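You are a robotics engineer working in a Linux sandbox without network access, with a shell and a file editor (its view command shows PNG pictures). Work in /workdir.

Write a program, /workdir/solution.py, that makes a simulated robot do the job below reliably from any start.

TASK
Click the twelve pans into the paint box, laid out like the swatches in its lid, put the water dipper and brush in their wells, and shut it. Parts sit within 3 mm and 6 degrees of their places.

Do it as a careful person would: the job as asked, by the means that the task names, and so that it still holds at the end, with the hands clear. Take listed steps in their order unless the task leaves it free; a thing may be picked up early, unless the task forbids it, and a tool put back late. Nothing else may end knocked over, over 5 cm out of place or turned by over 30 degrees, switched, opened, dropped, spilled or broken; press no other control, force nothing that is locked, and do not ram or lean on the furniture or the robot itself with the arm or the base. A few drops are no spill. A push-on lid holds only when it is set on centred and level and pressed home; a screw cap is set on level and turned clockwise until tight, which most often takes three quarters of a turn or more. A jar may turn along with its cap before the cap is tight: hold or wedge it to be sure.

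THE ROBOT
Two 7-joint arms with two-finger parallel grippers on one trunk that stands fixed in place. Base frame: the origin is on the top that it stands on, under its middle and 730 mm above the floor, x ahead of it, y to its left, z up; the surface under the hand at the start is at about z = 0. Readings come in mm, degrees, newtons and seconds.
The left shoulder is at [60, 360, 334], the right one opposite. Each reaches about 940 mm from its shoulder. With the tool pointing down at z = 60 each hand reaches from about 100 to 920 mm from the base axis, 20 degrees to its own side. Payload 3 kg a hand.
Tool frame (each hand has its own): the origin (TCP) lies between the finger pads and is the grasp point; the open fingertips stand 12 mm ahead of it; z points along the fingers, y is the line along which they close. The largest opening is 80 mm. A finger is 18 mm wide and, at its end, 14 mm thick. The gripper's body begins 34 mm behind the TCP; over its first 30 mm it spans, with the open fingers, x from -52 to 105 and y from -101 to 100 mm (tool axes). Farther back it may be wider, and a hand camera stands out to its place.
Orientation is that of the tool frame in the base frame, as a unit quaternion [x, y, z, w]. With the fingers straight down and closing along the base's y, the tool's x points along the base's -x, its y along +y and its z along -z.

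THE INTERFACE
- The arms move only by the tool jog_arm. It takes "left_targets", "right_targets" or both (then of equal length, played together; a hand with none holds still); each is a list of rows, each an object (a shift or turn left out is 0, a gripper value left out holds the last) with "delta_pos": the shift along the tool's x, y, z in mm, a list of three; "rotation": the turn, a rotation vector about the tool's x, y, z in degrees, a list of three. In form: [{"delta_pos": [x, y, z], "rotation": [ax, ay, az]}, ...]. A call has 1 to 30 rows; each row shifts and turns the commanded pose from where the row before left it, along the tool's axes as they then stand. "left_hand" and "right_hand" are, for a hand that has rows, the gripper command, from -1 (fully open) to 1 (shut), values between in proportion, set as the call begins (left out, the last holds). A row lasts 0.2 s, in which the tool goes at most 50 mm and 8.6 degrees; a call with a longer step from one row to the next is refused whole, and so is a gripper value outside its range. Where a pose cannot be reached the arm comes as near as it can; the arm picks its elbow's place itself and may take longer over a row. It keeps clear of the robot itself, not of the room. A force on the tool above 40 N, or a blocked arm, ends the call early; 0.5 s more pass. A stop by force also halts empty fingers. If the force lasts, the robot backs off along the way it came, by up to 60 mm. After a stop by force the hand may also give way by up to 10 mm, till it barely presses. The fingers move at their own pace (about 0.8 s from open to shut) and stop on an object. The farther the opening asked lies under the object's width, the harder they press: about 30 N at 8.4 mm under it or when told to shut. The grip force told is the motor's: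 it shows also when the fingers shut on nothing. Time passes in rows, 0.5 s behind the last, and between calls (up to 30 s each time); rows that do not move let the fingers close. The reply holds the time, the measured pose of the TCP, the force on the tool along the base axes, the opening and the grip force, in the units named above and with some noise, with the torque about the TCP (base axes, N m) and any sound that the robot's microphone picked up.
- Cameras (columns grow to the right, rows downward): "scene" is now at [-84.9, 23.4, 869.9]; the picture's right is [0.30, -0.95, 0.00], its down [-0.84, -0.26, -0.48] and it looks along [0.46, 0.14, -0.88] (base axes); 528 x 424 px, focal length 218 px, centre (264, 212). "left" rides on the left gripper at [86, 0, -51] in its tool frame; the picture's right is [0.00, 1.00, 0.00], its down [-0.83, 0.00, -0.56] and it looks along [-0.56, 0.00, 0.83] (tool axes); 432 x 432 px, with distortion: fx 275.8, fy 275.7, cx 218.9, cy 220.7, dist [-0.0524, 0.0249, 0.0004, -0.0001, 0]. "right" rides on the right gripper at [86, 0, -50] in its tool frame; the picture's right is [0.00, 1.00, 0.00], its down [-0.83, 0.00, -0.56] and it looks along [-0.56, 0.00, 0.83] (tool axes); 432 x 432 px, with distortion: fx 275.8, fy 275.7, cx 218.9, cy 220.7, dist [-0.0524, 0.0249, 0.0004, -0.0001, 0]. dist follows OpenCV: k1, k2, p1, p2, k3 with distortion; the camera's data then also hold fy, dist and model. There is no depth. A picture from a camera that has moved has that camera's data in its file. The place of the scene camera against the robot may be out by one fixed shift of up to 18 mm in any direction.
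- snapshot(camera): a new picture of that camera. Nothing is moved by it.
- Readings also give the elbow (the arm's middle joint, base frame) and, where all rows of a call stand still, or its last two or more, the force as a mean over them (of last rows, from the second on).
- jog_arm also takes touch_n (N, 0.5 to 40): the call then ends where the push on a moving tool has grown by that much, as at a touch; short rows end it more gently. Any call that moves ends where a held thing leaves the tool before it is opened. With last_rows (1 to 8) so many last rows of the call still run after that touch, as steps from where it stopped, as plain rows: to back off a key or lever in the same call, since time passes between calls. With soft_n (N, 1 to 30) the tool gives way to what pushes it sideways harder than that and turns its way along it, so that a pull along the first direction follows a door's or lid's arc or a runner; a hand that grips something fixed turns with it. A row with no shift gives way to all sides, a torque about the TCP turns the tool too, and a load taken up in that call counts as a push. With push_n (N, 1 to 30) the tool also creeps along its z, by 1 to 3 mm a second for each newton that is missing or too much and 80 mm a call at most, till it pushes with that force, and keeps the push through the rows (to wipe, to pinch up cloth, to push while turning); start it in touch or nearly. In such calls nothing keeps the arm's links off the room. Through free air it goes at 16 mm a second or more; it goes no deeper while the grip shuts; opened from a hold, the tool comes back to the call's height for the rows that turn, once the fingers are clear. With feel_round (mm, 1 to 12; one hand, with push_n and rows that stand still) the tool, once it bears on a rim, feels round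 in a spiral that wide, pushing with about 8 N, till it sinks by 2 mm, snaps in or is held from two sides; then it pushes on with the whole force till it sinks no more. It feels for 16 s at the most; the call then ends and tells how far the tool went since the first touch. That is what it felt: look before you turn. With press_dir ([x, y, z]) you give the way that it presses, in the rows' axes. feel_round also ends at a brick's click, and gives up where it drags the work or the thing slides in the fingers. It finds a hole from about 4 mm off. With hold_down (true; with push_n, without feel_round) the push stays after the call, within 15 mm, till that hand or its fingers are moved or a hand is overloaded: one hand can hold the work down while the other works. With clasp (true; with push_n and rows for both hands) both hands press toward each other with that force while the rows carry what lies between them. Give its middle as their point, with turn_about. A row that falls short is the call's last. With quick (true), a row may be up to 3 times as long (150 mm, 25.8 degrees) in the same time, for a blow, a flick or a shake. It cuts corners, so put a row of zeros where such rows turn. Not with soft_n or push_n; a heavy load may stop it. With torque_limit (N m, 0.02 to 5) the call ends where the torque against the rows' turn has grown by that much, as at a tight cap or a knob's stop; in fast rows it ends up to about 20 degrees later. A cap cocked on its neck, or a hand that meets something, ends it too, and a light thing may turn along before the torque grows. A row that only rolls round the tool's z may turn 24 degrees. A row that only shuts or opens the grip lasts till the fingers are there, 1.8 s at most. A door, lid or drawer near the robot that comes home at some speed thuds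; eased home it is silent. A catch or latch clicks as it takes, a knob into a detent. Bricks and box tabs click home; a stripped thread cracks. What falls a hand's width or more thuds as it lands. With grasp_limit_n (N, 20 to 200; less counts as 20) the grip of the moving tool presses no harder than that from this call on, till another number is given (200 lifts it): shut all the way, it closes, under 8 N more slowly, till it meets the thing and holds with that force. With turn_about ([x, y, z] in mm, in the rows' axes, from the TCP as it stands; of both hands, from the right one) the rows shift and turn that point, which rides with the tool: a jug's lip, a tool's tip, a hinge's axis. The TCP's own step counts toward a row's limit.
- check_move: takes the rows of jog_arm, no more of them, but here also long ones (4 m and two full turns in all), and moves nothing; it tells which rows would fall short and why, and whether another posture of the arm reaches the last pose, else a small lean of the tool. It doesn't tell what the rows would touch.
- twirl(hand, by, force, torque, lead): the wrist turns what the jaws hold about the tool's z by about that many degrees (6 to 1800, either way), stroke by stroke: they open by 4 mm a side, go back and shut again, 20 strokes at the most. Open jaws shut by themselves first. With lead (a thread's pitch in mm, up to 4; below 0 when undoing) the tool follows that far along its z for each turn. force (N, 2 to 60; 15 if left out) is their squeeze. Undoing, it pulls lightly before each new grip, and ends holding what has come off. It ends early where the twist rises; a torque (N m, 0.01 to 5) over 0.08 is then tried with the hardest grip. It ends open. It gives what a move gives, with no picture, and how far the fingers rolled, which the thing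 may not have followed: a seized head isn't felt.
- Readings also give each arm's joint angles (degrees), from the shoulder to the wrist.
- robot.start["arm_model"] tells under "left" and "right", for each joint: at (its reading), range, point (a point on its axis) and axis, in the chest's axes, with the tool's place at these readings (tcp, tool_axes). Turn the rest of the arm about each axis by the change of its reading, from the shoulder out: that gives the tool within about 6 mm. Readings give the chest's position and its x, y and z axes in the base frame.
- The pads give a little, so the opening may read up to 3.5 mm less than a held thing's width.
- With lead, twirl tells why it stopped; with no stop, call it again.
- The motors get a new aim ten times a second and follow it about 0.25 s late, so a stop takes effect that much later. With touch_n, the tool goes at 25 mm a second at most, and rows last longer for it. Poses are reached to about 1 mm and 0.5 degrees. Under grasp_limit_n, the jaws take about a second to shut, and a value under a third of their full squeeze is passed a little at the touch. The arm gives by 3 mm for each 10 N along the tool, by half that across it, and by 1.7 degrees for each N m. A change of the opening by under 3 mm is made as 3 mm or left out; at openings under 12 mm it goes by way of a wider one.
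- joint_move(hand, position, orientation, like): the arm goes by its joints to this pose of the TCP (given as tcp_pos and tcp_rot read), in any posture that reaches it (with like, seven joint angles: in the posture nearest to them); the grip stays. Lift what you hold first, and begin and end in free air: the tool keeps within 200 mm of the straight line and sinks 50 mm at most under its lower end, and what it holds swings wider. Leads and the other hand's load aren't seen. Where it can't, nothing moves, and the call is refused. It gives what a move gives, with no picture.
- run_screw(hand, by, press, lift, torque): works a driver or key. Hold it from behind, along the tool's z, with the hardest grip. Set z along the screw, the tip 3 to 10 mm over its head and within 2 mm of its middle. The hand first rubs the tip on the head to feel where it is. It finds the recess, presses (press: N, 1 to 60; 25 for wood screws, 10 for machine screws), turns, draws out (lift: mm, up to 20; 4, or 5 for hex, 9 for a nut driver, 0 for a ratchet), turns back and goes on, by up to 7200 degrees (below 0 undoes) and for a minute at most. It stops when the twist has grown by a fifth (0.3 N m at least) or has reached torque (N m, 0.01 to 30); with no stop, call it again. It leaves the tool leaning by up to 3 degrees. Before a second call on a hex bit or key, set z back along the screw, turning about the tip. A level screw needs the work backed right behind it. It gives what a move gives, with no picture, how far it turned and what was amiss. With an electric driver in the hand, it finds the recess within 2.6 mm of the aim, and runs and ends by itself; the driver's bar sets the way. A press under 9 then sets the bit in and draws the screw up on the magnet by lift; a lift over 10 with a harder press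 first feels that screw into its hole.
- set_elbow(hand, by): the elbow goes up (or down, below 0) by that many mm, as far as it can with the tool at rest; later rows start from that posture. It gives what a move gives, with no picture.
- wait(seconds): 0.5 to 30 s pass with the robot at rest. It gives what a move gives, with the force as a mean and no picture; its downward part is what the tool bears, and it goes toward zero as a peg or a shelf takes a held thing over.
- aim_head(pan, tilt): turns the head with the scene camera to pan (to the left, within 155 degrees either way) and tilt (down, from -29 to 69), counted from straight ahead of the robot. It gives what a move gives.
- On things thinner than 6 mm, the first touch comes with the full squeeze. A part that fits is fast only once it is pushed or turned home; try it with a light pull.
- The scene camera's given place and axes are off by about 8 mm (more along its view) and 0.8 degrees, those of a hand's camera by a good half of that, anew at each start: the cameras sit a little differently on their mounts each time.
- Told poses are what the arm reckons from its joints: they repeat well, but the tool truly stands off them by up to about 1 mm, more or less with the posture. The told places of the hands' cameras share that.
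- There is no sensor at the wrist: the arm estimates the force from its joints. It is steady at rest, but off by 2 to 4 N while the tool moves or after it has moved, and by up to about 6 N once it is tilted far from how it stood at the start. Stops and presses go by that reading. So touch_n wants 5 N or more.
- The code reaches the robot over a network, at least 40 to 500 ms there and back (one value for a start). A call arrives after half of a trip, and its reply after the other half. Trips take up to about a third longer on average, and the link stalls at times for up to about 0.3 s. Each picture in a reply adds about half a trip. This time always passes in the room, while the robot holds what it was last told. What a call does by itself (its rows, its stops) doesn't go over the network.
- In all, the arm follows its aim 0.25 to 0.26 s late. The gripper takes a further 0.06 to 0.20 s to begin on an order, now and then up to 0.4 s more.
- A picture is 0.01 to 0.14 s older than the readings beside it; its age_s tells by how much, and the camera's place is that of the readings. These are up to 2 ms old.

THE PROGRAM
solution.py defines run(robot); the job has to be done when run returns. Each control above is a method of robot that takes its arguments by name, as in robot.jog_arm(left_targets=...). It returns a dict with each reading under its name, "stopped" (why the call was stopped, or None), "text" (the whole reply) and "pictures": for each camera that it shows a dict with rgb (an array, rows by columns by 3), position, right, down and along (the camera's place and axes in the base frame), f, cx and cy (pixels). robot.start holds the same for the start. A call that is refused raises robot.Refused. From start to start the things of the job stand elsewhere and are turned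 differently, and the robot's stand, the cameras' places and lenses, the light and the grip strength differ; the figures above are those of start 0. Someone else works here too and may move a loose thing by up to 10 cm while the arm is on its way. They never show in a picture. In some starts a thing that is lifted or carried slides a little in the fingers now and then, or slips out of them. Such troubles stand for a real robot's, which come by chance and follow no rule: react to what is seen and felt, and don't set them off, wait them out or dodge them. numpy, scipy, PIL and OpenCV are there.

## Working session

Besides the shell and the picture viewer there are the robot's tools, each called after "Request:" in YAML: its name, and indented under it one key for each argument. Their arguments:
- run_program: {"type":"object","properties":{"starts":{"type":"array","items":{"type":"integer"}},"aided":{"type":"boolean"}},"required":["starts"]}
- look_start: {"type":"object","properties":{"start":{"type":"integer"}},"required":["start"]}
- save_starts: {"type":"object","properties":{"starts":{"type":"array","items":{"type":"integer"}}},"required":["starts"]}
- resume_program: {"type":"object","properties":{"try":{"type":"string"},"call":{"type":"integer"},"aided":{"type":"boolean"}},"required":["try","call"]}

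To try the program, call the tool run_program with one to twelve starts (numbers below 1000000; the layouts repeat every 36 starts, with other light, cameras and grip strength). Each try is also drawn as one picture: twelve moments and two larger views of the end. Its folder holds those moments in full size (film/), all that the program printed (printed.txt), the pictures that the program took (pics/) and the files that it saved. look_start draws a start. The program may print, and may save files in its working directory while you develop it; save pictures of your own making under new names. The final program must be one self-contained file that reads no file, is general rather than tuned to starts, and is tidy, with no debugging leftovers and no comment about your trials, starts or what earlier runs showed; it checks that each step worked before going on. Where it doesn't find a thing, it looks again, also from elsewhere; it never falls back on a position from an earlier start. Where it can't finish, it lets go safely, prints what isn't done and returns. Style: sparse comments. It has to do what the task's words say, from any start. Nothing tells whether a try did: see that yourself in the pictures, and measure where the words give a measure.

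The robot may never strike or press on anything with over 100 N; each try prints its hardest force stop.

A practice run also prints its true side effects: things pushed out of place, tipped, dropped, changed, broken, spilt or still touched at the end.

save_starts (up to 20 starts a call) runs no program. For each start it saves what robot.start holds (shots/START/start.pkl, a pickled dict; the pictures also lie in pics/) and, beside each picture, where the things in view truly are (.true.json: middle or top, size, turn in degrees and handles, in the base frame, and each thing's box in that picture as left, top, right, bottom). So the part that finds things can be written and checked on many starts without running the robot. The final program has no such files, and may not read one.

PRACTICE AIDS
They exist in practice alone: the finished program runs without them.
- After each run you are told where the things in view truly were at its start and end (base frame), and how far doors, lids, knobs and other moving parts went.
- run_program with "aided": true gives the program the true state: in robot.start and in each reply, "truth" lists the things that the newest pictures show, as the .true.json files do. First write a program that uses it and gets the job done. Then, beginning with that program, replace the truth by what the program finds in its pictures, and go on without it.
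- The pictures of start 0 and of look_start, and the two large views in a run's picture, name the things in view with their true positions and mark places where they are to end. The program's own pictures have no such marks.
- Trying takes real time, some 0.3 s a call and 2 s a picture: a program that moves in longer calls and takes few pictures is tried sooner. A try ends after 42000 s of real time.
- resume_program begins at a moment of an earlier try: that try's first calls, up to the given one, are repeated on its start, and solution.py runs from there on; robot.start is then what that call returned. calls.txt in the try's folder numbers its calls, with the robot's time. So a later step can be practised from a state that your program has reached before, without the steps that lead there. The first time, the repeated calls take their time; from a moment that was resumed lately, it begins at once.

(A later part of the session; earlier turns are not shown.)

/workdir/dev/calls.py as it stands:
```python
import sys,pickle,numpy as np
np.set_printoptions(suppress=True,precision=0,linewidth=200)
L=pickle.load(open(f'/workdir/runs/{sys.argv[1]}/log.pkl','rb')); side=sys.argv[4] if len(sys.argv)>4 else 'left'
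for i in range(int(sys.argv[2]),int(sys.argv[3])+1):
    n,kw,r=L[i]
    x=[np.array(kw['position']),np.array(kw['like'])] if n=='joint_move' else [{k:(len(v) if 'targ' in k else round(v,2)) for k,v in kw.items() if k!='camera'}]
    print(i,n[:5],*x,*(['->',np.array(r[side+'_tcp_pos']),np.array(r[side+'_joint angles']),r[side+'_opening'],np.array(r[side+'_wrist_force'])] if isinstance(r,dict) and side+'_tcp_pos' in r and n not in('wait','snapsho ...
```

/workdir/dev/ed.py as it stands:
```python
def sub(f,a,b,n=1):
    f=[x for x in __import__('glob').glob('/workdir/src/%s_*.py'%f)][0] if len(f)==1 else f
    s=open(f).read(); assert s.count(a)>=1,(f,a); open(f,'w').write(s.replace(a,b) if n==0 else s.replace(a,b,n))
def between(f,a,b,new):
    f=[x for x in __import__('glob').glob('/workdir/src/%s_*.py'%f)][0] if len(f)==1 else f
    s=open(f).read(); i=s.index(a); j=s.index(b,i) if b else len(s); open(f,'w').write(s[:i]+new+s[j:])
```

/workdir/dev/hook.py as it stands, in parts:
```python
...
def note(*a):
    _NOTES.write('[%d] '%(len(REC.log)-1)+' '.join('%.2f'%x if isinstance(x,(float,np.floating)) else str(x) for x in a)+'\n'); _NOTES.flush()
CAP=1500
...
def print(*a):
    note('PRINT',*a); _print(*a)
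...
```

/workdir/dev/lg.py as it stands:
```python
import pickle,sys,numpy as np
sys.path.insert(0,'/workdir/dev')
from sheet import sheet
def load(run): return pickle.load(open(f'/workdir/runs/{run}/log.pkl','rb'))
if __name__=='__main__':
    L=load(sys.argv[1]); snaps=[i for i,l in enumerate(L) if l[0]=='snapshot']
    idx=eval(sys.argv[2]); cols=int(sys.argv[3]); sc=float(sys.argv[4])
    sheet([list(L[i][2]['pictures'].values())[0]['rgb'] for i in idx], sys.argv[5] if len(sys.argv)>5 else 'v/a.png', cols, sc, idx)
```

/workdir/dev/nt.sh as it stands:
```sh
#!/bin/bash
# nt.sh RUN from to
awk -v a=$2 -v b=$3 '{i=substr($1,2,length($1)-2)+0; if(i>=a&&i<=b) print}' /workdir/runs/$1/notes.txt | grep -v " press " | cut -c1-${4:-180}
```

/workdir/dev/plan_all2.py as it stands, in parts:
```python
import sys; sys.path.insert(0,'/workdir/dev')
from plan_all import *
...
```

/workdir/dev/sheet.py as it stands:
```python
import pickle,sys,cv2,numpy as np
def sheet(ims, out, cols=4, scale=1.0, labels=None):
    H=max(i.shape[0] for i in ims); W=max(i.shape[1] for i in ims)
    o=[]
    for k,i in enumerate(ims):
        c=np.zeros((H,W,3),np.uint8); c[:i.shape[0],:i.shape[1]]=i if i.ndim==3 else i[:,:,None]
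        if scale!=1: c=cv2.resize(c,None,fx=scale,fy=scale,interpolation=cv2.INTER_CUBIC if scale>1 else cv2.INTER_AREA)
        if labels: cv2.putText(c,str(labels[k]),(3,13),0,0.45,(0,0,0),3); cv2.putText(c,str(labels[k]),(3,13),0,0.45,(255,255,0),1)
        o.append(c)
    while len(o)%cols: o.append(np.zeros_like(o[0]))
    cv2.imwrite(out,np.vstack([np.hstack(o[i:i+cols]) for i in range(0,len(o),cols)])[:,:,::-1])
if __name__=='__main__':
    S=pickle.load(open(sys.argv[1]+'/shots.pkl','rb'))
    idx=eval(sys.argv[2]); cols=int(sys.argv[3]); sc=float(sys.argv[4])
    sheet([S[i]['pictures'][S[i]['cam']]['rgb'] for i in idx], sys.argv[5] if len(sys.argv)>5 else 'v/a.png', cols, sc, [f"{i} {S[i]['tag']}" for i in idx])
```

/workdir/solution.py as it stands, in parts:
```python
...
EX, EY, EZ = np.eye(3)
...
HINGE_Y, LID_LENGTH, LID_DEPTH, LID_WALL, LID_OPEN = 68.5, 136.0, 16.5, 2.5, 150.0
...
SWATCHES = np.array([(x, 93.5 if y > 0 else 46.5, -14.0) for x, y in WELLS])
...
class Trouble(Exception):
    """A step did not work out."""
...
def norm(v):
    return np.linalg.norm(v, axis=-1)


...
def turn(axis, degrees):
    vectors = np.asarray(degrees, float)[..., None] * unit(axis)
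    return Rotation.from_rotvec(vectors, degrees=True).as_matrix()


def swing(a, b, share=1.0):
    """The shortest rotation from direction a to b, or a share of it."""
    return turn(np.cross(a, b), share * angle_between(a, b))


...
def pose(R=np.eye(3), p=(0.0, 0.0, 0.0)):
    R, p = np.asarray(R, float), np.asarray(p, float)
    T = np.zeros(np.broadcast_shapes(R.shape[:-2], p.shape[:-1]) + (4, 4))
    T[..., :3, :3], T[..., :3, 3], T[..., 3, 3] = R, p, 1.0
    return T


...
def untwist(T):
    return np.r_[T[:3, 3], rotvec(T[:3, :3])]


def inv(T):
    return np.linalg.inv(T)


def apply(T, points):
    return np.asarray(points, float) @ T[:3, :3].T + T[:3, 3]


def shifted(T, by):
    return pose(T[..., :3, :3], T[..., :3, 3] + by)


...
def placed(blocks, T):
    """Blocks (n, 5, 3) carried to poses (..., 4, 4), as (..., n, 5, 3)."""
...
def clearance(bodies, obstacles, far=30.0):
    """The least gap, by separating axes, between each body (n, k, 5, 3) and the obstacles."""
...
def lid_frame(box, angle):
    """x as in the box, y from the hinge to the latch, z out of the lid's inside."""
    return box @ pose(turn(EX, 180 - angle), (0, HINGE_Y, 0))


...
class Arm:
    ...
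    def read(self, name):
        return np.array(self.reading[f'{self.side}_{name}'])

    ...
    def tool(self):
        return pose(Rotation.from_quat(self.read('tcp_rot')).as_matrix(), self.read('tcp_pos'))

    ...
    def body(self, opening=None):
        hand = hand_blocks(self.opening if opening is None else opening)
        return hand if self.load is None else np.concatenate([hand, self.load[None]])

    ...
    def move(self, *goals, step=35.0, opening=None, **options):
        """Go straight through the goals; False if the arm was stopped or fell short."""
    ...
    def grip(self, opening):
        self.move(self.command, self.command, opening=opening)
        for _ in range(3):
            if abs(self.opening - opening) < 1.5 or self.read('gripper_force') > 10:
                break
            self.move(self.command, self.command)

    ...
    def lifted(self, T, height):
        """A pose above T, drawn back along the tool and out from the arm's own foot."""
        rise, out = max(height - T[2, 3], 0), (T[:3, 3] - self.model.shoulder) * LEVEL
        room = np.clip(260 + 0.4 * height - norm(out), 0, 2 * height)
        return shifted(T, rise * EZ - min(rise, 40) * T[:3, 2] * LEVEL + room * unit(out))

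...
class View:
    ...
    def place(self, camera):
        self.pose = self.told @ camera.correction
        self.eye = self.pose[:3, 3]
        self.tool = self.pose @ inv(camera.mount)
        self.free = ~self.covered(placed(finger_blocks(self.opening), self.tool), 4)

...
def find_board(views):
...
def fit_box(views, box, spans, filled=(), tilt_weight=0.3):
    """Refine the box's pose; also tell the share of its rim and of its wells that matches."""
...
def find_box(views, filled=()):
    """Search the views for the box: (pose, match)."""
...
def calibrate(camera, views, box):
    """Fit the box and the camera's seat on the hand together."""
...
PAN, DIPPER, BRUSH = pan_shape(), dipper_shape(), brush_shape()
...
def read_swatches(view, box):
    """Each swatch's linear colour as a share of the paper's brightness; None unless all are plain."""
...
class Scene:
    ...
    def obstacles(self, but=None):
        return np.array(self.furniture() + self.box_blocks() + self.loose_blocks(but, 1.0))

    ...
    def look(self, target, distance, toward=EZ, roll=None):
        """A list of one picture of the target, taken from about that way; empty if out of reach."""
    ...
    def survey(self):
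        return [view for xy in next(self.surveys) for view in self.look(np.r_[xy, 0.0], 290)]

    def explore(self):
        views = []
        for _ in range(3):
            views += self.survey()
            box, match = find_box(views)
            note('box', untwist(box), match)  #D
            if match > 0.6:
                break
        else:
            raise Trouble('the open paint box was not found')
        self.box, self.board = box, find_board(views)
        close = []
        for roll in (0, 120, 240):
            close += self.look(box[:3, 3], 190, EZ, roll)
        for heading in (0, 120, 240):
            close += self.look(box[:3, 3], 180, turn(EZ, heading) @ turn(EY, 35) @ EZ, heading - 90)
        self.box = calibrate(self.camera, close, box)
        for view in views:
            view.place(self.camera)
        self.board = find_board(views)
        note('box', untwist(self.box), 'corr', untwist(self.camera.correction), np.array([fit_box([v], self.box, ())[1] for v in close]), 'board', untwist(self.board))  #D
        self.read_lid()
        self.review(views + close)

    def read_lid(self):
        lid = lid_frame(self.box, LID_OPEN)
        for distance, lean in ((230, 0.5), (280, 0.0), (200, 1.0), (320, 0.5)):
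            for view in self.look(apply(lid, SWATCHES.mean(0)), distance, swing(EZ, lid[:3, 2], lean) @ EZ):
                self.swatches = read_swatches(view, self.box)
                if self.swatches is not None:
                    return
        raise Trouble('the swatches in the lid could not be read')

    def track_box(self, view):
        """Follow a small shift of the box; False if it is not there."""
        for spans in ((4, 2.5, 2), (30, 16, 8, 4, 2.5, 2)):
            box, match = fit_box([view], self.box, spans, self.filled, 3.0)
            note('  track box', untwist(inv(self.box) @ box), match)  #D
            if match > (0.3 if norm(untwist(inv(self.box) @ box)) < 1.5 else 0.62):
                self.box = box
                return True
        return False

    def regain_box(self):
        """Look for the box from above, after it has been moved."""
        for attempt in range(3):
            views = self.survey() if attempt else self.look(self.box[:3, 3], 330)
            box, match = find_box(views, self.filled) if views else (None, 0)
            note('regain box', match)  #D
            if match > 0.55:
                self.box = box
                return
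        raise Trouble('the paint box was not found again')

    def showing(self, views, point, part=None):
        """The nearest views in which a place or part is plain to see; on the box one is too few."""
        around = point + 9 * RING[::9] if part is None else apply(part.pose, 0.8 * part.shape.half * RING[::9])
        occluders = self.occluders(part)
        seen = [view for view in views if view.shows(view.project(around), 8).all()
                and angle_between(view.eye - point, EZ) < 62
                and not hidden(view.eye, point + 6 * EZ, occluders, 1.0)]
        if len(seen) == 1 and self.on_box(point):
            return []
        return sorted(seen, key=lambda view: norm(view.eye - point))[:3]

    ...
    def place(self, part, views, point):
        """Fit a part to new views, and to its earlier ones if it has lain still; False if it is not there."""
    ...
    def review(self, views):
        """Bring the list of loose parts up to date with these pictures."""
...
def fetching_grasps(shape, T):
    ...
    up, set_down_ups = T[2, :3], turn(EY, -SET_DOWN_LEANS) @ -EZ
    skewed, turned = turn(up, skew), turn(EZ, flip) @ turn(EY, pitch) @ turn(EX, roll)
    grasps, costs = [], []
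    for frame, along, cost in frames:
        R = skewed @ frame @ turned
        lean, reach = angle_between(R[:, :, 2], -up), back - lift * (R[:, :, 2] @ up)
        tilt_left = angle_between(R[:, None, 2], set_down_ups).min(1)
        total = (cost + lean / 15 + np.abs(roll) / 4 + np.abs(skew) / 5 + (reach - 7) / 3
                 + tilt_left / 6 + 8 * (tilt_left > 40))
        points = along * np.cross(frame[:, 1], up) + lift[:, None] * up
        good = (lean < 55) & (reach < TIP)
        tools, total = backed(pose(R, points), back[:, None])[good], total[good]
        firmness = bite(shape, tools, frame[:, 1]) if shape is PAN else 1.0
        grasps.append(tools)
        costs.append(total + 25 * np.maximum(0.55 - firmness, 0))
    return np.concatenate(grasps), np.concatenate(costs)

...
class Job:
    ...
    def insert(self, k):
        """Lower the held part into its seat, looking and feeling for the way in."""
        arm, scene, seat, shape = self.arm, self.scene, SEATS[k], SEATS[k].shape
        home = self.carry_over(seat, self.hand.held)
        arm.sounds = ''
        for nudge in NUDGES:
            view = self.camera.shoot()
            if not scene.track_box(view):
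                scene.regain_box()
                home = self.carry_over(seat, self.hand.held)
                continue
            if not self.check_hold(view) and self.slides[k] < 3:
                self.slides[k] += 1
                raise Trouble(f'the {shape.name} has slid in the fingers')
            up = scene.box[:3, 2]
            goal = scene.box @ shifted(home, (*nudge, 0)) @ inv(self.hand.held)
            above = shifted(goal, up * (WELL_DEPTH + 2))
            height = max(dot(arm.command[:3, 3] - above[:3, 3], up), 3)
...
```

```bash
cd /workdir && dev/nt.sh 017_start28 640 684 200; python3 dev/calls.py 017_start28 644 680 right | cut -c1-190; python3 dev/lg.py 017_start28 '[620,643,662]' 3 1.0 v/a.png;  python3 dev/calls.py 017_start1 517 540 right | cut -c1-190; grep -n "out of reach" runs/017_start1/notes.txt | cut -c1-250
```

```text
[640]   place brush [870.08 -81.37  13.4 ] tilt 0 ev 142 m 0.49 1 0
[643]   place brush [869.39 -81.59  13.89] tilt 0 ev 218 m 0.57 1 1
[643] STOW brush 13 0.00 [869.39 -81.59  13.89] 0 t 838.80
[648] grasp right FETCH [ -10.69   -2.68   10.55  -48.   -135.55  -16.3 ] cost 23.87 lean 37.50 [ 27.2  67.3 -16.1  62.1  67.9  34.5  98.2]
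[652]   gripped 0.00 30.66 [ 1.96  0.49 10.22]
[657] PRINT Trying again: the fingers missed a brush.
[662]   place brush [865.87 -79.03  13.38] tilt 0 ev 133 m 0.63 1 0
[662] STOW brush 13 0.00 [865.87 -79.03  13.38] 0 t 873.80
[665] grasp right FETCH [  13.42   -0.73   11.06  -15.69 -149.29   -4.2 ] cost 20.74 lean 30.00 [ 30.7  69.8 -27.2  58.8  66.   45.8 101.5]
[669]   gripped 11.80 16.61 [-0.66 -0.62  0.1 ]
[674] set down [280.   -65.    17.41] lean 33.00 tilt 2.99
[684]   place brush [278.   -65.85  13.4 ] tilt 0 ev 120 m 0.51 1 0
[684] STOW brush 13 0.00 [278.   -65.85  13.4 ] 0 t 912.90
644 joint [350. 360. 560.] [  1. -44.  -0. 124.  -0. 100. -60.] -> [ 350. -360.  560.] [  1. -44.  -1. 124.  -0. 100. -60.] 80.0 [2. 0. 2.]
645 jog_a {'right_targets': 1} -> [ 363. -361.  560.] [  1. -42.  -1. 123.  -0.  99. -60.] 80.0 [-3.  1.  2.]
646 joint [ 838. -110.  105.] [ 31.  58. -21.  73.  72.  37.  95.] -> [ 838. -110.  105.] [ 28.  57. -17.  73.  69.  36.  95.] 80.0 [-1. -0.  2.]
647 jog_a {'right_targets': 2} -> [852. -91.  57.] [ 27.  67. -16.  62.  68.  34.  98.] 80.0 [-2. -1.  3.]
648 check {'right_targets': 2}
649 jog_a {'right_targets': 2, 'right_hand': -0.12} -> [851. -91.  56.] [ 27.  67. -16.  62.  68.  34.  98.] 45.0 [-1. -0.  2.]
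650 jog_a {'right_targets': 1} -> [858. -83.  44.] [ 27.  71. -16.  57.  67.  35. 100.] 45.0 [-0.  1.  1.]
651 jog_a {'right_targets': 5, 'touch_n': 8} -> [866. -71.  25.] [ 26.  78. -17.  48.  65.  36. 105.] 45.0 [-2.  1.  1.]
652 jog_a {'right_targets': 2, 'right_hand': 1.0} -> [868. -70.  34.] [ 26.  77. -17.  49.  65.  35. 105.] 0.0 [-2. -2. 15.]
653 jog_a {'right_targets': 2, 'right_hand': -0.12} -> [868. -70.  34.] [ 26.  77. -17.  49.  65.  35. 105.] 45.2 [-2.  1.  1.]
654 jog_a {'right_targets': 2} -> [851. -90.  55.] [ 27.  67. -15.  62.  68.  34.  98.] 45.2 [-1.  1.  0.]
655 jog_a {'right_targets': 1} -> [851. -90.  71.] [ 27.  65. -16.  64.  67.  34.  99.] 45.2 [-0.  0.  2.]
656 jog_a {'right_targets': 2, 'right_hand': -1.0} -> [851. -91.  71.] [ 27.  65. -16.  64.  67.  34.  99.] 80.0 [-1.  1.  1.]
657 joint [ 350. -360.  560.] [ -3. -44.   2. 124.   1. 100.  -2.] -> [ 350. -360.  560.] [ -3. -44.   1. 124.   1. 100.  -1.] 80.0 [1. 1. 2.]
658 jog_a {'left_targets': 1} -> [ 350. -360.  560.] [ -3. -44.   1. 124.   1. 100.  -1.] 80.0 [1. 1. 1.]
659 jog_a {'left_targets': 2, 'left_hand': -1.0} -> [ 350. -360.  560.] [ -3. -44.   1. 124.   1. 100.  -1.] 80.0 [1. 0. 1.]
660 joint [811. -79.  85.] [ 43.  72. -20.  54. -26.  26. -81.] -> [ 350. -360.  560.] [ -3. -44.   1. 124.   1. 100.  -1.] 80.0 [1. 0. 2.]
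661 wait {'seconds': 0.5}
662 snaps {}
663 joint [350. 360. 560.] [  1. -44.  -0. 124.  -0. 100. -60.] -> [ 350. -360.  560.] [ -3. -44.   1. 124.   1. 100.  -1.] 80.0 [1. 0. 2.]
664 joint [ 851. -109.   59.] [ 30.  69. -25.  59.  64.  45. 102.] -> [ 850. -108.   59.] [ 31.  70. -27.  59.  66.  46. 102.] 80.0 [ 1. -0.  2.]
665 check {'right_targets': 2}
666 jog_a {'right_targets': 2, 'right_hand': 0.22} -> [ 850. -109.   59.] [ 31.  70. -27.  59.  66.  46. 102.] 31.1 [ 0. -0.  2.]
667 jog_a {'right_targets': 1} -> [ 855. -103.   45.] [ 30.  73. -27.  54.  65.  46. 103.] 31.1 [-0.  1.  3.]
668 jog_a {'right_targets': 5, 'touch_n': 8} -> [860. -92.  24.] [ 28.  79. -27.  46.  64.  46. 106.] 31.1 [-1.  0.  3.]
669 jog_a {'right_targets': 2, 'right_hand': 1.0} -> [860. -92.  24.] [ 28.  79. -27.  46.  64.  46. 106.] 11.8 [-0.  0.  3.]
670 jog_a {'right_targets': 4} -> [ 850. -109.   59.] [ 30.  69. -26.  59.  65.  46. 102.] 11.8 [0. 1. 1.]
671 jog_a {'right_targets': 3} -> [ 840. -125.  140.] [ 34.  58. -30.  70.  64.  49. 101.] 11.8 [ 0. -0.  2.]
672 joint [311. -47. 140.] [ 45.  12.   3. 133.  10.  67.  11.] -> [311. -46. 140.] [ 46.  12.   1. 133.  10.  68.  11.] 11.8 [ 1. -0.  0.]
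673 jog_a {'right_targets': 3} -> [292. -58.  67.] [ 44.  19.   4. 136.  10.  56.  10.] 11.8 [-1. -2.  1.]
674 check {'right_targets': 2}
675 jog_a {'right_targets': 2} -> [293. -58.  40.] [ 44.  24.   4. 136.  10.  53.  10.] 11.8 [-2.  1.  2.]
676 jog_a {'right_targets': 7, 'touch_n': 6} -> [292. -58.  27.] [ 44.  26.   5. 135.  10.  51.  10.] 11.8 [ 0. -2.  2.]
677 jog_a {'right_targets': 2, 'right_hand': 0.35} -> [292. -58.  27.] [ 44.  26.   5. 135.  10.  51.  10.] 25.9 [ 0. -2.  2.]
678 jog_a {'right_targets': 3} -> [312. -47.  65.] [ 43.  22.   4. 133.   9.  58.  10.] 25.9 [ 0.  0. -0.]
679 jog_a {'right_targets': 1} -> [311. -47.  80.] [ 43.  20.   4. 133.   9.  60.  11.] 25.9 [-1. -1. -2.]
680 jog_a {'right_targets': 2, 'right_hand': -1.0} -> [311. -47.  80.] [ 43.  20.   4. 133.   9.  60.  11.] 79.6 [-2. -1. -2.]
517 jog_a {'right_targets': 2} -> [131. 219. 105.] [ 43.  30.  37. 126. -13.  22. -50.] 80.2 [ 0. -1.  1.]
518 joint [123. 227. 105.] [ 37.  36.  45. 120. -34.  33. -32.] -> [123. 227. 105.] [ 38.  36.  44. 120. -33.  34. -32.] 80.2 [ 3. -0. -2.]
519 jog_a {'right_targets': 2} -> [123. 227. 102.] [ 38.  36.  44. 120. -34.  33. -32.] 80.2 [ 2. -1. -1.]
520 joint [124. 227.  57.] [ 49.  37.  31. 123. -16.  17. -48.]
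521 jog_a {'right_targets': 1} -> [123. 227. 106.] [ 38.  36.  44. 120. -33.  33. -32.] 80.2 [ 2. -1. -2.]
522 jog_a {'right_targets': 1} -> [123. 228. 105.] [ 38.  36.  44. 120. -34.  33. -32.] 80.2 [ 1. -1. -2.]
523 jog_a {'right_targets': 2} -> [122. 229. 103.] [ 39.  36.  44. 120. -34.  33. -31.] 80.2 [ 1. -1. -1.]
524 joint [128. 223.  55.] [ 53.  35.  29. 126.  17.  12. -77.] -> [128. 223.  54.] [ 52.  36.  30. 126.  15.  11. -76.] 80.2 [-0.  1. -2.]
525 check {'right_targets': 2}
526 jog_a {'right_targets': 2, 'right_hand': 0.15} -> [127. 223.  54.] [ 52.  36.  30. 126.  15.  11. -76.] 34.6 [ 0.  1. -2.]
527 jog_a {'right_targets': 1} -> [123. 228.  40.] [ 53.  38.  29. 124.  14.  10. -75.] 34.6 [-0. -1.  0.]
528 jog_a {'right_targets': 5, 'touch_n': 8} -> [117. 233.  20.] [ 55.  42.  27. 122.  13.   8. -75.] 34.6 [ 1. -1.  0.]
529 jog_a {'right_targets': 2, 'right_hand': 1.0} -> [117. 233.  20.] [ 55.  42.  27. 122.  13.   8. -75.] 18.2 [ 1. -1.  1.]
530 jog_a {'right_targets': 4} -> [128. 222.  57.] [ 51.  36.  30. 126.  14.  12. -75.] 18.2 [ 2.  0. -2.]
531 joint [243.  55.  68.] [  50.   19.   12.  138.   25.   36. -140.] -> [243.  54.  68.] [  47.   20.   14.  138.   24.   36. -140.] 18.2 [ 0.  1. -0.]
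532 check {'right_targets': 2}
533 jog_a {'right_targets': 2} -> [243.  55.  40.] [  47.   24.   14.  137.   24.   32. -140.] 18.2 [ 0. -0.  0.]
534 jog_a {'right_targets': 7, 'touch_n': 6} -> [243.  55.  28.] [  47.   26.   15.  136.   23.   31. -141.] 18.2 [ 1. -0.  4.]
535 jog_a {'right_targets': 2, 'right_hand': 0.19} -> [243.  55.  27.] [  47.   26.   15.  136.   23.   31. -141.] 32.3 [ 2. -0.  0.]
536 jog_a {'right_targets': 3} -> [257.  55.  70.] [  46.   20.   14.  136.   22.   37. -139.] 32.3 [ 1. -0. -1.]
537 jog_a {'right_targets': 1} -> [257.  55.  84.] [  45.   18.   15.  137.   22.   39. -139.] 32.3 [ 1. -1. -2.]
538 jog_a {'right_targets': 2, 'right_hand': -1.0} -> [257.  55.  84.] [  45.   18.   15.  137.   22.   39. -139.] 80.2 [ 1. -1. -2.]
539 joint [ 350. -360.  560.] [ -1. -44.   0. 124.   0. 100. -60.] -> [ 350. -360.  560.] [ -1. -44.   0. 124.   0. 100. -60.] 80.2 [ 0. -3. -0.]
540 joint [257.  15.  70.] [ 56.  22.   4. 132.  -3.  60.   3.] -> [ 350. -360.  560.] [ -1. -44.   0. 124.   0. 100. -60.] 80.2 [ 0. -3. -0.]
235:[514]    call jog_arm ["right hand out of reach, approached as far as the arm can: row 1 (row 1: the arm would meet the robot's body; short by 22.0 mm and 0.0 degrees)"]
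237:[519]    call jog_arm ["right hand out of reach, approached as far as the arm can: row 1 (row 1: the arm would meet the robot's body; short by 21.0 mm and 0.0 degrees)"]
239:[523]    call jog_arm ["right hand out of reach, approached as far as the arm can: row 1 (row 1: the arm would meet the robot's body; short by 21.0 mm and 0.0 degrees)"]
```

View /workdir/v/a.png

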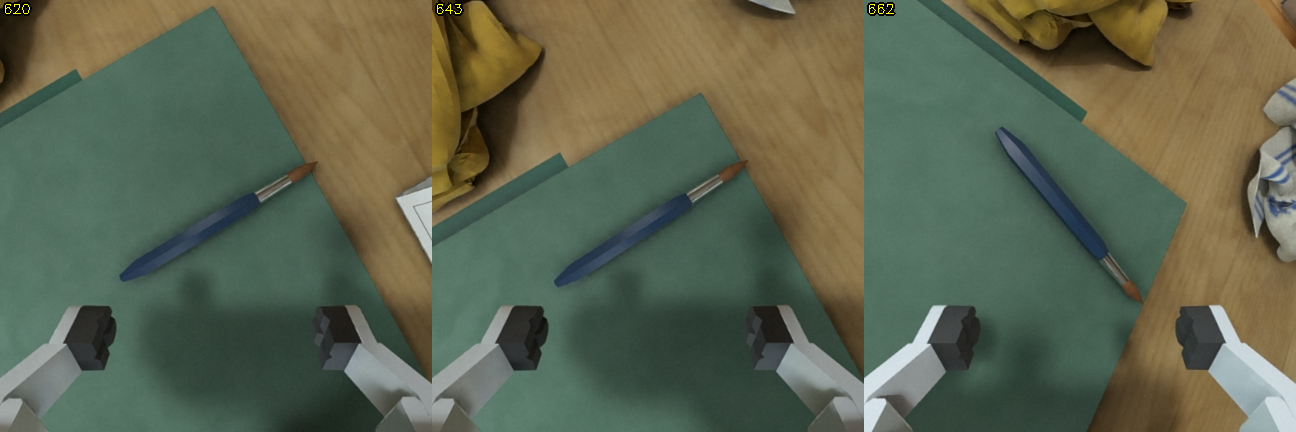

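```bash
cd /workdir && grep -h "corr" runs/01[3-7]*/notes.txt | sed 's/.*corr//; s/board.*//' ; cat src/c_vision.py | sed -n 95,285p
```

```text
 [ 3.05  0.84  0.69  0.12 -0.02 -0.25] [0.86 0.87 0.81 0.95 0.96 0.69] 
 [-0.43  1.29  7.95 -0.27  0.17  0.26] [0.8  0.71 0.87 0.95 0.83 0.85] 
 [-4.4   1.72 -1.7  -0.46 -0.64 -0.  ] [0.88 0.92 0.91 0.96 0.92 0.9 ] 
 [ 4.63  4.93  0.48  0.27  0.27 -0.29] [0.93 0.96 0.96 0.95 0.94 0.96] 
 [-4.31  1.55 -2.07 -0.46 -0.64  0.02] [0.89 0.92 0.9  0.96 0.92 0.9 ] 
 [2.86 1.31 4.68 0.14 0.12 0.27] [0.88 0.95 0.91 0.96 0.88 0.96] 
 [-4.97  5.74 -2.6   0.01 -0.16 -0.03] [0.94 0.96 0.9  0.95 0.96 0.93] 
 [ 6.02  4.12 -5.37 -0.51 -0.34  0.48] [0.85 0.82 0.88 0.96 0.96 0.87] 
 [-4.28  1.73 -1.73 -0.46 -0.65 -0.01] [0.89 0.92 0.91 0.96 0.92 0.91] 
 [ 2.82  0.89  0.93  0.12  0.03 -0.14] [0.86 0.85 0.81 0.95 0.96 0.73] 
 [ 7.8   1.67 -2.94 -0.01 -0.09  0.28] [0.94 0.96 0.96 0.96 0.96 0.96] 
 [-0.24  1.18  7.73 -0.27  0.15  0.29] [0.79 0.69 0.88 0.95 0.83 0.86] 
 [ 3.02  0.98  1.02  0.13 -0.03 -0.29] [0.88 0.86 0.81 0.96 0.96 0.72] 
 [ 4.72  3.64  3.2  -0.41 -0.35 -0.19] [0.92 0.96 0.96 0.96 0.96 0.96] 
 [ 0.46 -0.61 -7.41 -0.35  0.6  -0.05] [0.9  0.96 0.96 0.95 0.96 0.93] 
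 [ 1.4   6.1   3.34 -0.15 -0.15 -0.02] [0.88 0.88 0.82 0.95 0.96 0.73] 
        return uv, along, out * np.where(side < 0, -1, 1)[..., None]

    def pull(self, points, out):
        """Pixels moved along `out` for each mm that the points move."""
        c = self.local(points)
        scaled = out * self.focal / c[:, 2:]
        return np.c_[scaled, -dot(scaled, c[:, :2]) / c[:, 2]] @ self.pose[:3, :3].T


def steps(image, uv, along, out, offsets, width=1.0):
    """The rise of the image across each edge point, at each offset from it."""
    line = uv[:, None] + offsets[..., None] * out[:, None]
    spread = line[:, :, None] + np.arange(-2.0, 2.1)[:, None] * along[:, None, None]
    half = out[:, None, None] * width / 2
    return (sample(image, spread + half, cv2.INTER_CUBIC) - sample(image, spread - half, cv2.INTER_CUBIC)).mean(2)


def peaks(response, offsets):
    """Place and height of each row's peak; height 0 where it lies at the row's end."""
    k = response.argmax(1)
    inner = np.clip(k, 1, len(offsets) - 2)
    a, b, c = (response[np.arange(len(k)), inner + d] for d in (-1, 0, 1))
    fine = np.clip(0.5 * (a - c) / np.minimum(a - 2 * b + c, -1e-6), -1, 1)
    return offsets[inner] + fine * (offsets[1] - offsets[0]), np.where(k == inner, b, 0)


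def search_offsets(span):
    return np.linspace(-span, span, 2 * int(min(3 * span, span + 8)) + 1)


def jacobian(pull, points, T):
    """Pixels moved for each component of a twist in the frame T."""
    R = T[:3, :3]
    return np.c_[pull @ R, np.radians(np.cross(points - T[:3, 3], pull)) @ R]


def robust_step(J, misses, scale, prior_weights, prior_misses):
    x = np.zeros(J.shape[1])
    for shrink in (3.0, 2.0, 1.0, 1.0):
        weighted = J / (1 + ((misses - J @ x) / (scale * shrink)) ** 2)[:, None]
        x = np.linalg.solve(weighted.T @ J + np.diag(prior_weights),
                            weighted.T @ misses + prior_weights * prior_misses)
    return x


def plan_view(views, channel, height, low, high, cell, occluders=()):
    """The mean of a channel on a level plane, and where it was seen; rows are x, columns y."""
    x, y = np.meshgrid(*(np.arange(a, b, cell) for a, b in zip(low, high)), indexing='ij')
    points = np.stack([x, y, np.full(x.shape, height)], -1)
    total, count = np.zeros(x.shape), np.zeros(x.shape)
    for view in views:
        uv = view.project(points)
        seen = view.shows(uv)
        seen[seen] = ~hidden(view.eye, points[seen], occluders, 2.0)
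        weight = seen / (1 + (norm(points[..., :2] - view.eye[:2]) / 150) ** 2)
        total += weight * sample(channel(view), uv)
        count += weight
    return (total / np.maximum(count, 1e-6)).astype(np.float32), count > 0


def best_frames(image, half, bands, yaws, low, cell):
    """For each yaw, the best (score, x, y, yaw) of a rectangle's outline with weighted bands."""
    n = int((norm(half) + 16) / cell)
    padded = np.pad(image, n)
    x, y = np.mgrid[-n:n + 1, -n:n + 1] * cell
    found = []
    for yaw in yaws:
        c, s = np.cos(np.radians(yaw)), np.sin(np.radians(yaw))
        beyond = np.maximum(np.abs(c * x + s * y) - half[0], np.abs(c * y - s * x) - half[1])
        kernel = np.zeros(x.shape, np.float32)
        for start, end, weight in bands:
            band = np.clip(np.minimum(beyond - start, end - beyond) / cell + 0.5, 0, 1)
            kernel += weight * band / band.sum()
        _, score, _, (j, i) = cv2.minMaxLoc(cv2.matchTemplate(padded, kernel, cv2.TM_CCORR))
        found.append((score, low[0] + i * cell, low[1] + j * cell, yaw))
    return sorted(found, reverse=True)


def find_board(views):
    def green(view):
        return np.clip((view.rgb[..., 1] - view.rgb[..., 0]) / (view.grey + 10) * 12, -1, 1)

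    low, cell = (-60, -280), 2.0
    image, _ = plan_view(views, green, BOARD_HEIGHT, low, (1080, 480), cell)
    bands = ((-10, 0, 1.0), (0, 10, -1.0))
    _, x, y, yaw = best_frames(image, BOARD_HALF, bands, np.arange(-12, 12.1, 1.0), low, cell)[0]
    return pose(turn(EZ, yaw), (x, y, BOARD_HEIGHT))


# The box

def outline(centre, half, step=4.0):
    """Points and outward normals round a rectangle on the deck."""
    rows = []
    for k, sign in itertools.product((0, 1), (-1, 1)):
        out, along = sign * np.eye(3)[k], np.eye(3)[1 - k]
        reach = half[1 - k] - 2.5
        for t in np.linspace(-reach, reach, int(2 * reach / step) + 2):
            rows.append([np.r_[centre, 0] + out * half[k] + along * t, out])
    return np.array(rows)


RING = turn(EZ, np.arange(0, 360, 10)) @ EX
RIM_EDGES = outline((0, 0), DECK_HALF)
WELL_EDGES = np.concatenate(
    [outline(well, WELL_HALF) for well in WELLS] + [outline(GROOVE, GROOVE_HALF)]
    + [np.stack([np.r_[DIPPER_WELL, 0] + DIPPER_WELL_RADIUS * RING, RING], 1)])
PAINT_EDGES = [outline(well, (8.35, 13.85)) + [7.4 * EZ, 0 * EZ] for well in WELLS]


def box_edges(view, box, span, filled=()):
    """Measure the edges of the deck and of its pans: points, pulls, misses, and which are the rim's."""
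    inner = [WELL_EDGES] + [paint for k, paint in enumerate(PAINT_EDGES) if k in filled]
    edges = RIM_EDGES if span > 5 else np.concatenate([RIM_EDGES] + inner)
    rim, paint = np.arange(len(edges)) < len(RIM_EDGES), edges[:, 0, 2] > 0
    points, normals = apply(box, edges[:, 0]), edges[:, 1] @ box[:3, :3].T
    uv, along, out = view.across(points, np.cross(box[:3, 2], normals), normals)
    occluders = contents(box, filled) + ([] if view.load is None else list(placed([view.load], view.tool)))
    use = view.shows(uv) & (rim | (dot(view.eye - points, normals) > 0))
    use &= ~hidden(view.eye, points + 2.5 * paint[:, None] * EZ, occluders, 1.5)
    if not use.any():
        return np.zeros((0, 3)), np.zeros((0, 3)), np.zeros(0), rim[use]
    offsets = search_offsets(span)
    if span > 5:
        response = steps(view.red, uv[use], along[use], out[use], offsets, 3.0)
        response *= steps(view.grey, uv[use], along[use], out[use], offsets, 3.0) < -5
    else:
        response = steps(view.grey, uv[use], along[use], out[use], offsets)
        response[rim[use]] *= -1
    miss, strength = peaks(response, offsets)
    trust = np.where(paint[use], 0.35, 1.0)
    return (points[use], view.pull(points[use], out[use]) * trust[:, None],
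            np.where(strength > 4, miss * trust, np.nan), rim[use])


def fit_box(views, box, spans, filled=(), tilt_weight=0.3):
    """Refine the box's pose; also tell the share of its rim and of its wells that matches."""
    guess = box
    for span in spans:
        J, misses = [], []
        for view in views:
            points, pull, miss, _ = box_edges(view, box, span, filled)
            J.append(jacobian(pull, points, box)[np.isfinite(miss)])
            misses.append(miss[np.isfinite(miss)])
        weights = np.array([0.01, 0.01, 0.3 * tilt_weight, tilt_weight, tilt_weight, 0.01]) * span
        box = box @ twist(robust_step(np.concatenate(J), np.concatenate(misses), span / 5,
                                      weights, untwist(inv(box) @ guess)))
    measured = [box_edges(view, box, 3.0, filled) for view in views]
    hit = np.concatenate([np.abs(np.nan_to_num(m[2], nan=9)) < 0.9 for m in measured])
    rim = np.concatenate([m[3] for m in measured])
    return box, min((hit[part].sum() + 2) / (part.sum() + 8) for part in (rim, ~rim))


def find_box(views, filled=()):
    """Search the views for the box: (pose, match)."""
    low, cell = (60, -200), 2.0
    image, _ = plan_view(views, lambda view: view.red, 20.0, low, (950, 460), cell)
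    bands = ((-5, 1, 1.0), (-14, -6, -1.0), (3, 9, -0.3))
    best, tried = (None, 0.0), []
    for _, x, y, yaw in best_frames(image, BOX_HALF, bands, np.arange(0, 180, 3.0), low, cell):
        if any(np.hypot(x - a, y - b) < 25 and abs((yaw - c + 90) % 180 - 90) < 8 for a, b, c in tried):
            continue
        tried.append((x, y, yaw))
        for flip in (0, 180):
            box = pose(turn(EZ, yaw + flip), (x, y, 20.0))
            view = max(views, key=lambda v: v.shows(v.project(apply(box, RIM_EDGES[:, 0]))).sum())
            best = max(best, fit_box([view], box, (12, 8, 6, 3, 2, 2), filled), key=lambda f: f[1])
        if len(tried) == 4:
            break
    return best


def calibrate(camera, views, box):
    """Fit the box and the camera's seat on the hand together."""
    for span in (14, 10, 6, 4, 3, 2, 2, 1.5):
        J, misses = [], []
        for i, view in enumerate(views):
            points, pull, miss, _ = box_edges(view, box, span)
            seat = -jacobian(pull, points, view.pose)
            own = np.zeros((len(points), len(views), 6))
            own[:, i] = seat
            J.append(np.c_[jacobian(pull, points, box), seat, own.reshape(len(points), 6 * len(views))][np.isfinite(miss)])
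            misses.append(miss[np.isfinite(miss)])
        weights = np.r_[np.full(12, 0.01), np.tile([10, 10, 10, 300, 300, 300], len(views))]
        x = robust_step(np.concatenate(J), np.concatenate(misses), span / 5, weights, 0)
        box, camera.correction = box @ twist(x[:6]), camera.correction @ twist(x[6:12])
        for view in views:
            view.place(camera)
    return box
```

```bash
cd /workdir && cat > /tmp/e.py <<'E'
import sys; sys.path.insert(0,'/workdir/dev')
from ed import *
between('e','    def explore(self):','    def track_box','''    def explore(self):
        views = []
        for _ in range(4):
            views += self.survey()
            box, match = find_box(views)
            note('box', untwist(box), match)  #D
            if match < 0.6:
                continue
            self.box, self.board = box, find_board(views)
            close = self.measure_box()
            if np.median([fit_box([view], self.box, ())[1] for view in close]) > 0.6 and self.read_lid():
                for view in views:
                    view.place(self.camera)
                self.board = find_board(views)
                note('box', untwist(self.box), 'corr', untwist(self.camera.correction), np.array([fit_box([v], self.box, ())[1] for v in close]), 'board', untwist(self.board))  #D
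                return self.review(views + close)
            views, self.board, self.camera.correction = [], None, np.eye(4)
        raise Trouble('the open paint box with its swatches was not found')

    def measure_box(self):
        """Take pictures from all round the box, and fit its pose and the camera's seat to them."""
        centre, views = self.box[:3, 3], []
        for roll in (0, 120, 240):
            views += self.look(centre, 190, EZ, roll)
        for heading in (0, 120, 240):
            views += self.look(centre, 180, turn(EZ, heading) @ turn(EY, 35) @ EZ, heading - 90)
        self.box = calibrate(self.camera, views, self.box)
        return views

    def read_lid(self):
        lid = lid_frame(self.box, LID_OPEN)
        for distance, lean in ((230, 0.5), (280, 0.0), (200, 1.0), (320, 0.5)):
            for view in self.look(apply(lid, SWATCHES.mean(0)), distance, swing(EZ, lid[:3, 2], lean) @ EZ):
                self.swatches = read_swatches(view, self.box)
                if self.swatches is not None:
                    return True
        return False

''')
between('e','    def track_box','    def showing','''    def track_box(self, view):
        """Follow a small shift of the box; False if it was gone and had to be looked for."""
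        for spans in ((4, 2.5, 2), (30, 16, 8, 4, 2.5, 2)):
            box, match = fit_box([view], self.box, spans, self.filled, 3.0)
            note('  track box', untwist(inv(self.box) @ box), match)  #D
            if match > (0.3 if norm(untwist(inv(self.box) @ box)) < 1.5 else 0.62):
                self.box = box
                return True
        self.arm.move(self.arm.lifted(self.arm.command, 130))
        for attempt in range(3):
            views = self.survey() if attempt else self.look(self.box[:3, 3], 330)
            box, match = find_box(views, self.filled) if views else (None, 0)
            note('regain box', match, untwist(inv(self.box) @ box))  #D
            if match > 0.55:
                self.box = box
                return False
        raise Trouble('the paint box was not found again')

''')
sub('f','''            if not scene.track_box(view):
                scene.regain_box()
                home''','''            if not scene.track_box(view):
                home''')
sub('f','''                if not scene.track_box(view):
                    scene.regain_box()
''','''                scene.track_box(view)
''')
sub('f','''                 + tilt_left / 6 + 8 * (tilt_left > 40))''','''                 + tilt_left / 6 + 8 * (tilt_left > 40) + (shape is BRUSH) * np.abs(skew) * lean / 150)''')
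E
python3 /tmp/e.py
cat > dev/fault.py <<'E'

_rng=np.random.default_rng(); _carry=Job.carry_over; _count=collections.Counter(); CAP=2200
def _carry_over(self, seat, held):
    home=_carry(self, seat, held); arm=self.arm; n=seat.shape.name
    if arm.load is None: return home
    _count['all']+=1
    if _count['all']==MOVE_AT:
        self.scene.box=self.scene.box@pose(turn(EZ,_rng.uniform(-25,25)),(_rng.uniform(-60,60),_rng.uniform(-70,-40),0)); note('FAULT box belief moved')
        return _carry(self, seat, held)
    if _count[n]<(4 if n=='pan' else 1) and _rng.random()<(0.3 if n=='pan' else 0.8):
        for _ in range(50):
            goal=shifted(arm.command,np.r_[_rng.normal(0,1,2)*_rng.choice([3,15,50,90]),_rng.uniform(0,60)])
            if clearance(placed(arm.body(),np.linspace(arm.command,goal,9)),self.scene.obstacles()).min()>3: break
        else: return home
        _count[n]+=1
        arm.move(goal); note('FAULT drop',n,apply(inv(self.scene.box),arm.tool[:3,3]),arm.tool[:3,3])
        load,arm.load=arm.load,None; arm.grip(arm.opening+12); arm.move(shifted(arm.command,15*EZ)); arm.load=load; arm.grip(0)
    return home
Job.carry_over=_carry_over
MOVE_AT=int(_rng.integers(2,14))
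E
cat > dev/build.sh <<'E'
#!/bin/bash
cd /workdir
python3 - "$1" <<'P'
import sys,glob,re
s='\n\n\n'.join(open(f).read().strip('\n') for f in sorted(glob.glob('src/*.py')))+'\n'
if sys.argv[1]=='final': s=''.join(l for l in s.splitlines(True) if not l.rstrip().endswith('#D'))
else: s+=open('dev/hook.py').read()
if sys.argv[1]=='fault': s+=open('dev/fault.py').read()
open('solution.py','w').write(s); compile(s,'solution.py','exec'); print(len(s.splitlines()),'lines')
P
E
grep -n "regain_box" src/*.py; cat dev/rep.py; dev/build.sh fault
```

```text
"""summary of runs: events worth a look"""
import sys,re,glob,numpy as np
for pat in sys.argv[1:]:
  for d in sorted(glob.glob(f'/workdir/runs/{pat}*')):
    try: N=open(d+'/notes.txt').read().split('\n')
    except OSError: continue
    print('==',d.split('/')[-1])
    seated=[]; tr=[]; touch=[]; pf=[]; snaps=0; dbt=[]
    for l in N:
        if re.search(r'PRINT|DRAW|REFUSED|no look|BLOCK|grasp right|regain|tray|thud|stopped.*force|blocked',l): print('  ',l[:130])
        m=re.search(r'seated (\d+) \[(.*?)\] \[(.*?)\]',l)
        if m:
            o=np.array(m[2].split(),float); e=np.array(m[3].split(),float); k=int(m[1])
            if e[0]<32 or e[1]<0.3 or np.linalg.norm(o[:3])>(0.85 if k<12 else 1.5 if k==12 else 2.3) or np.linalg.norm(o[3:])>4: print('  ',l[:130])
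        m=re.search(r'track box.*\] (\S+)$',l)
        if m: tr.append(float(m[1]))
        m=re.search(r'STOW pan \S+ (\S+)',l)
        if m and float(m[1])>0: print('  ',l[:130])
        m=re.search(r'press \[(.*?)\]',l)
        if m: pf.append(np.linalg.norm(np.array(m[1].split(),float)))
        if 'call' in l and 'snap' in l: snaps+=1
    print('   out of reach',sum('out of reach' in l for l in N),end='')
    print('   min track %.2f, max press %.0f, snaps %d, set downs %d'%(min(tr or [0]),max(pf or [0]),snaps,sum('set down' in l for l in N)))
1931 lines
```

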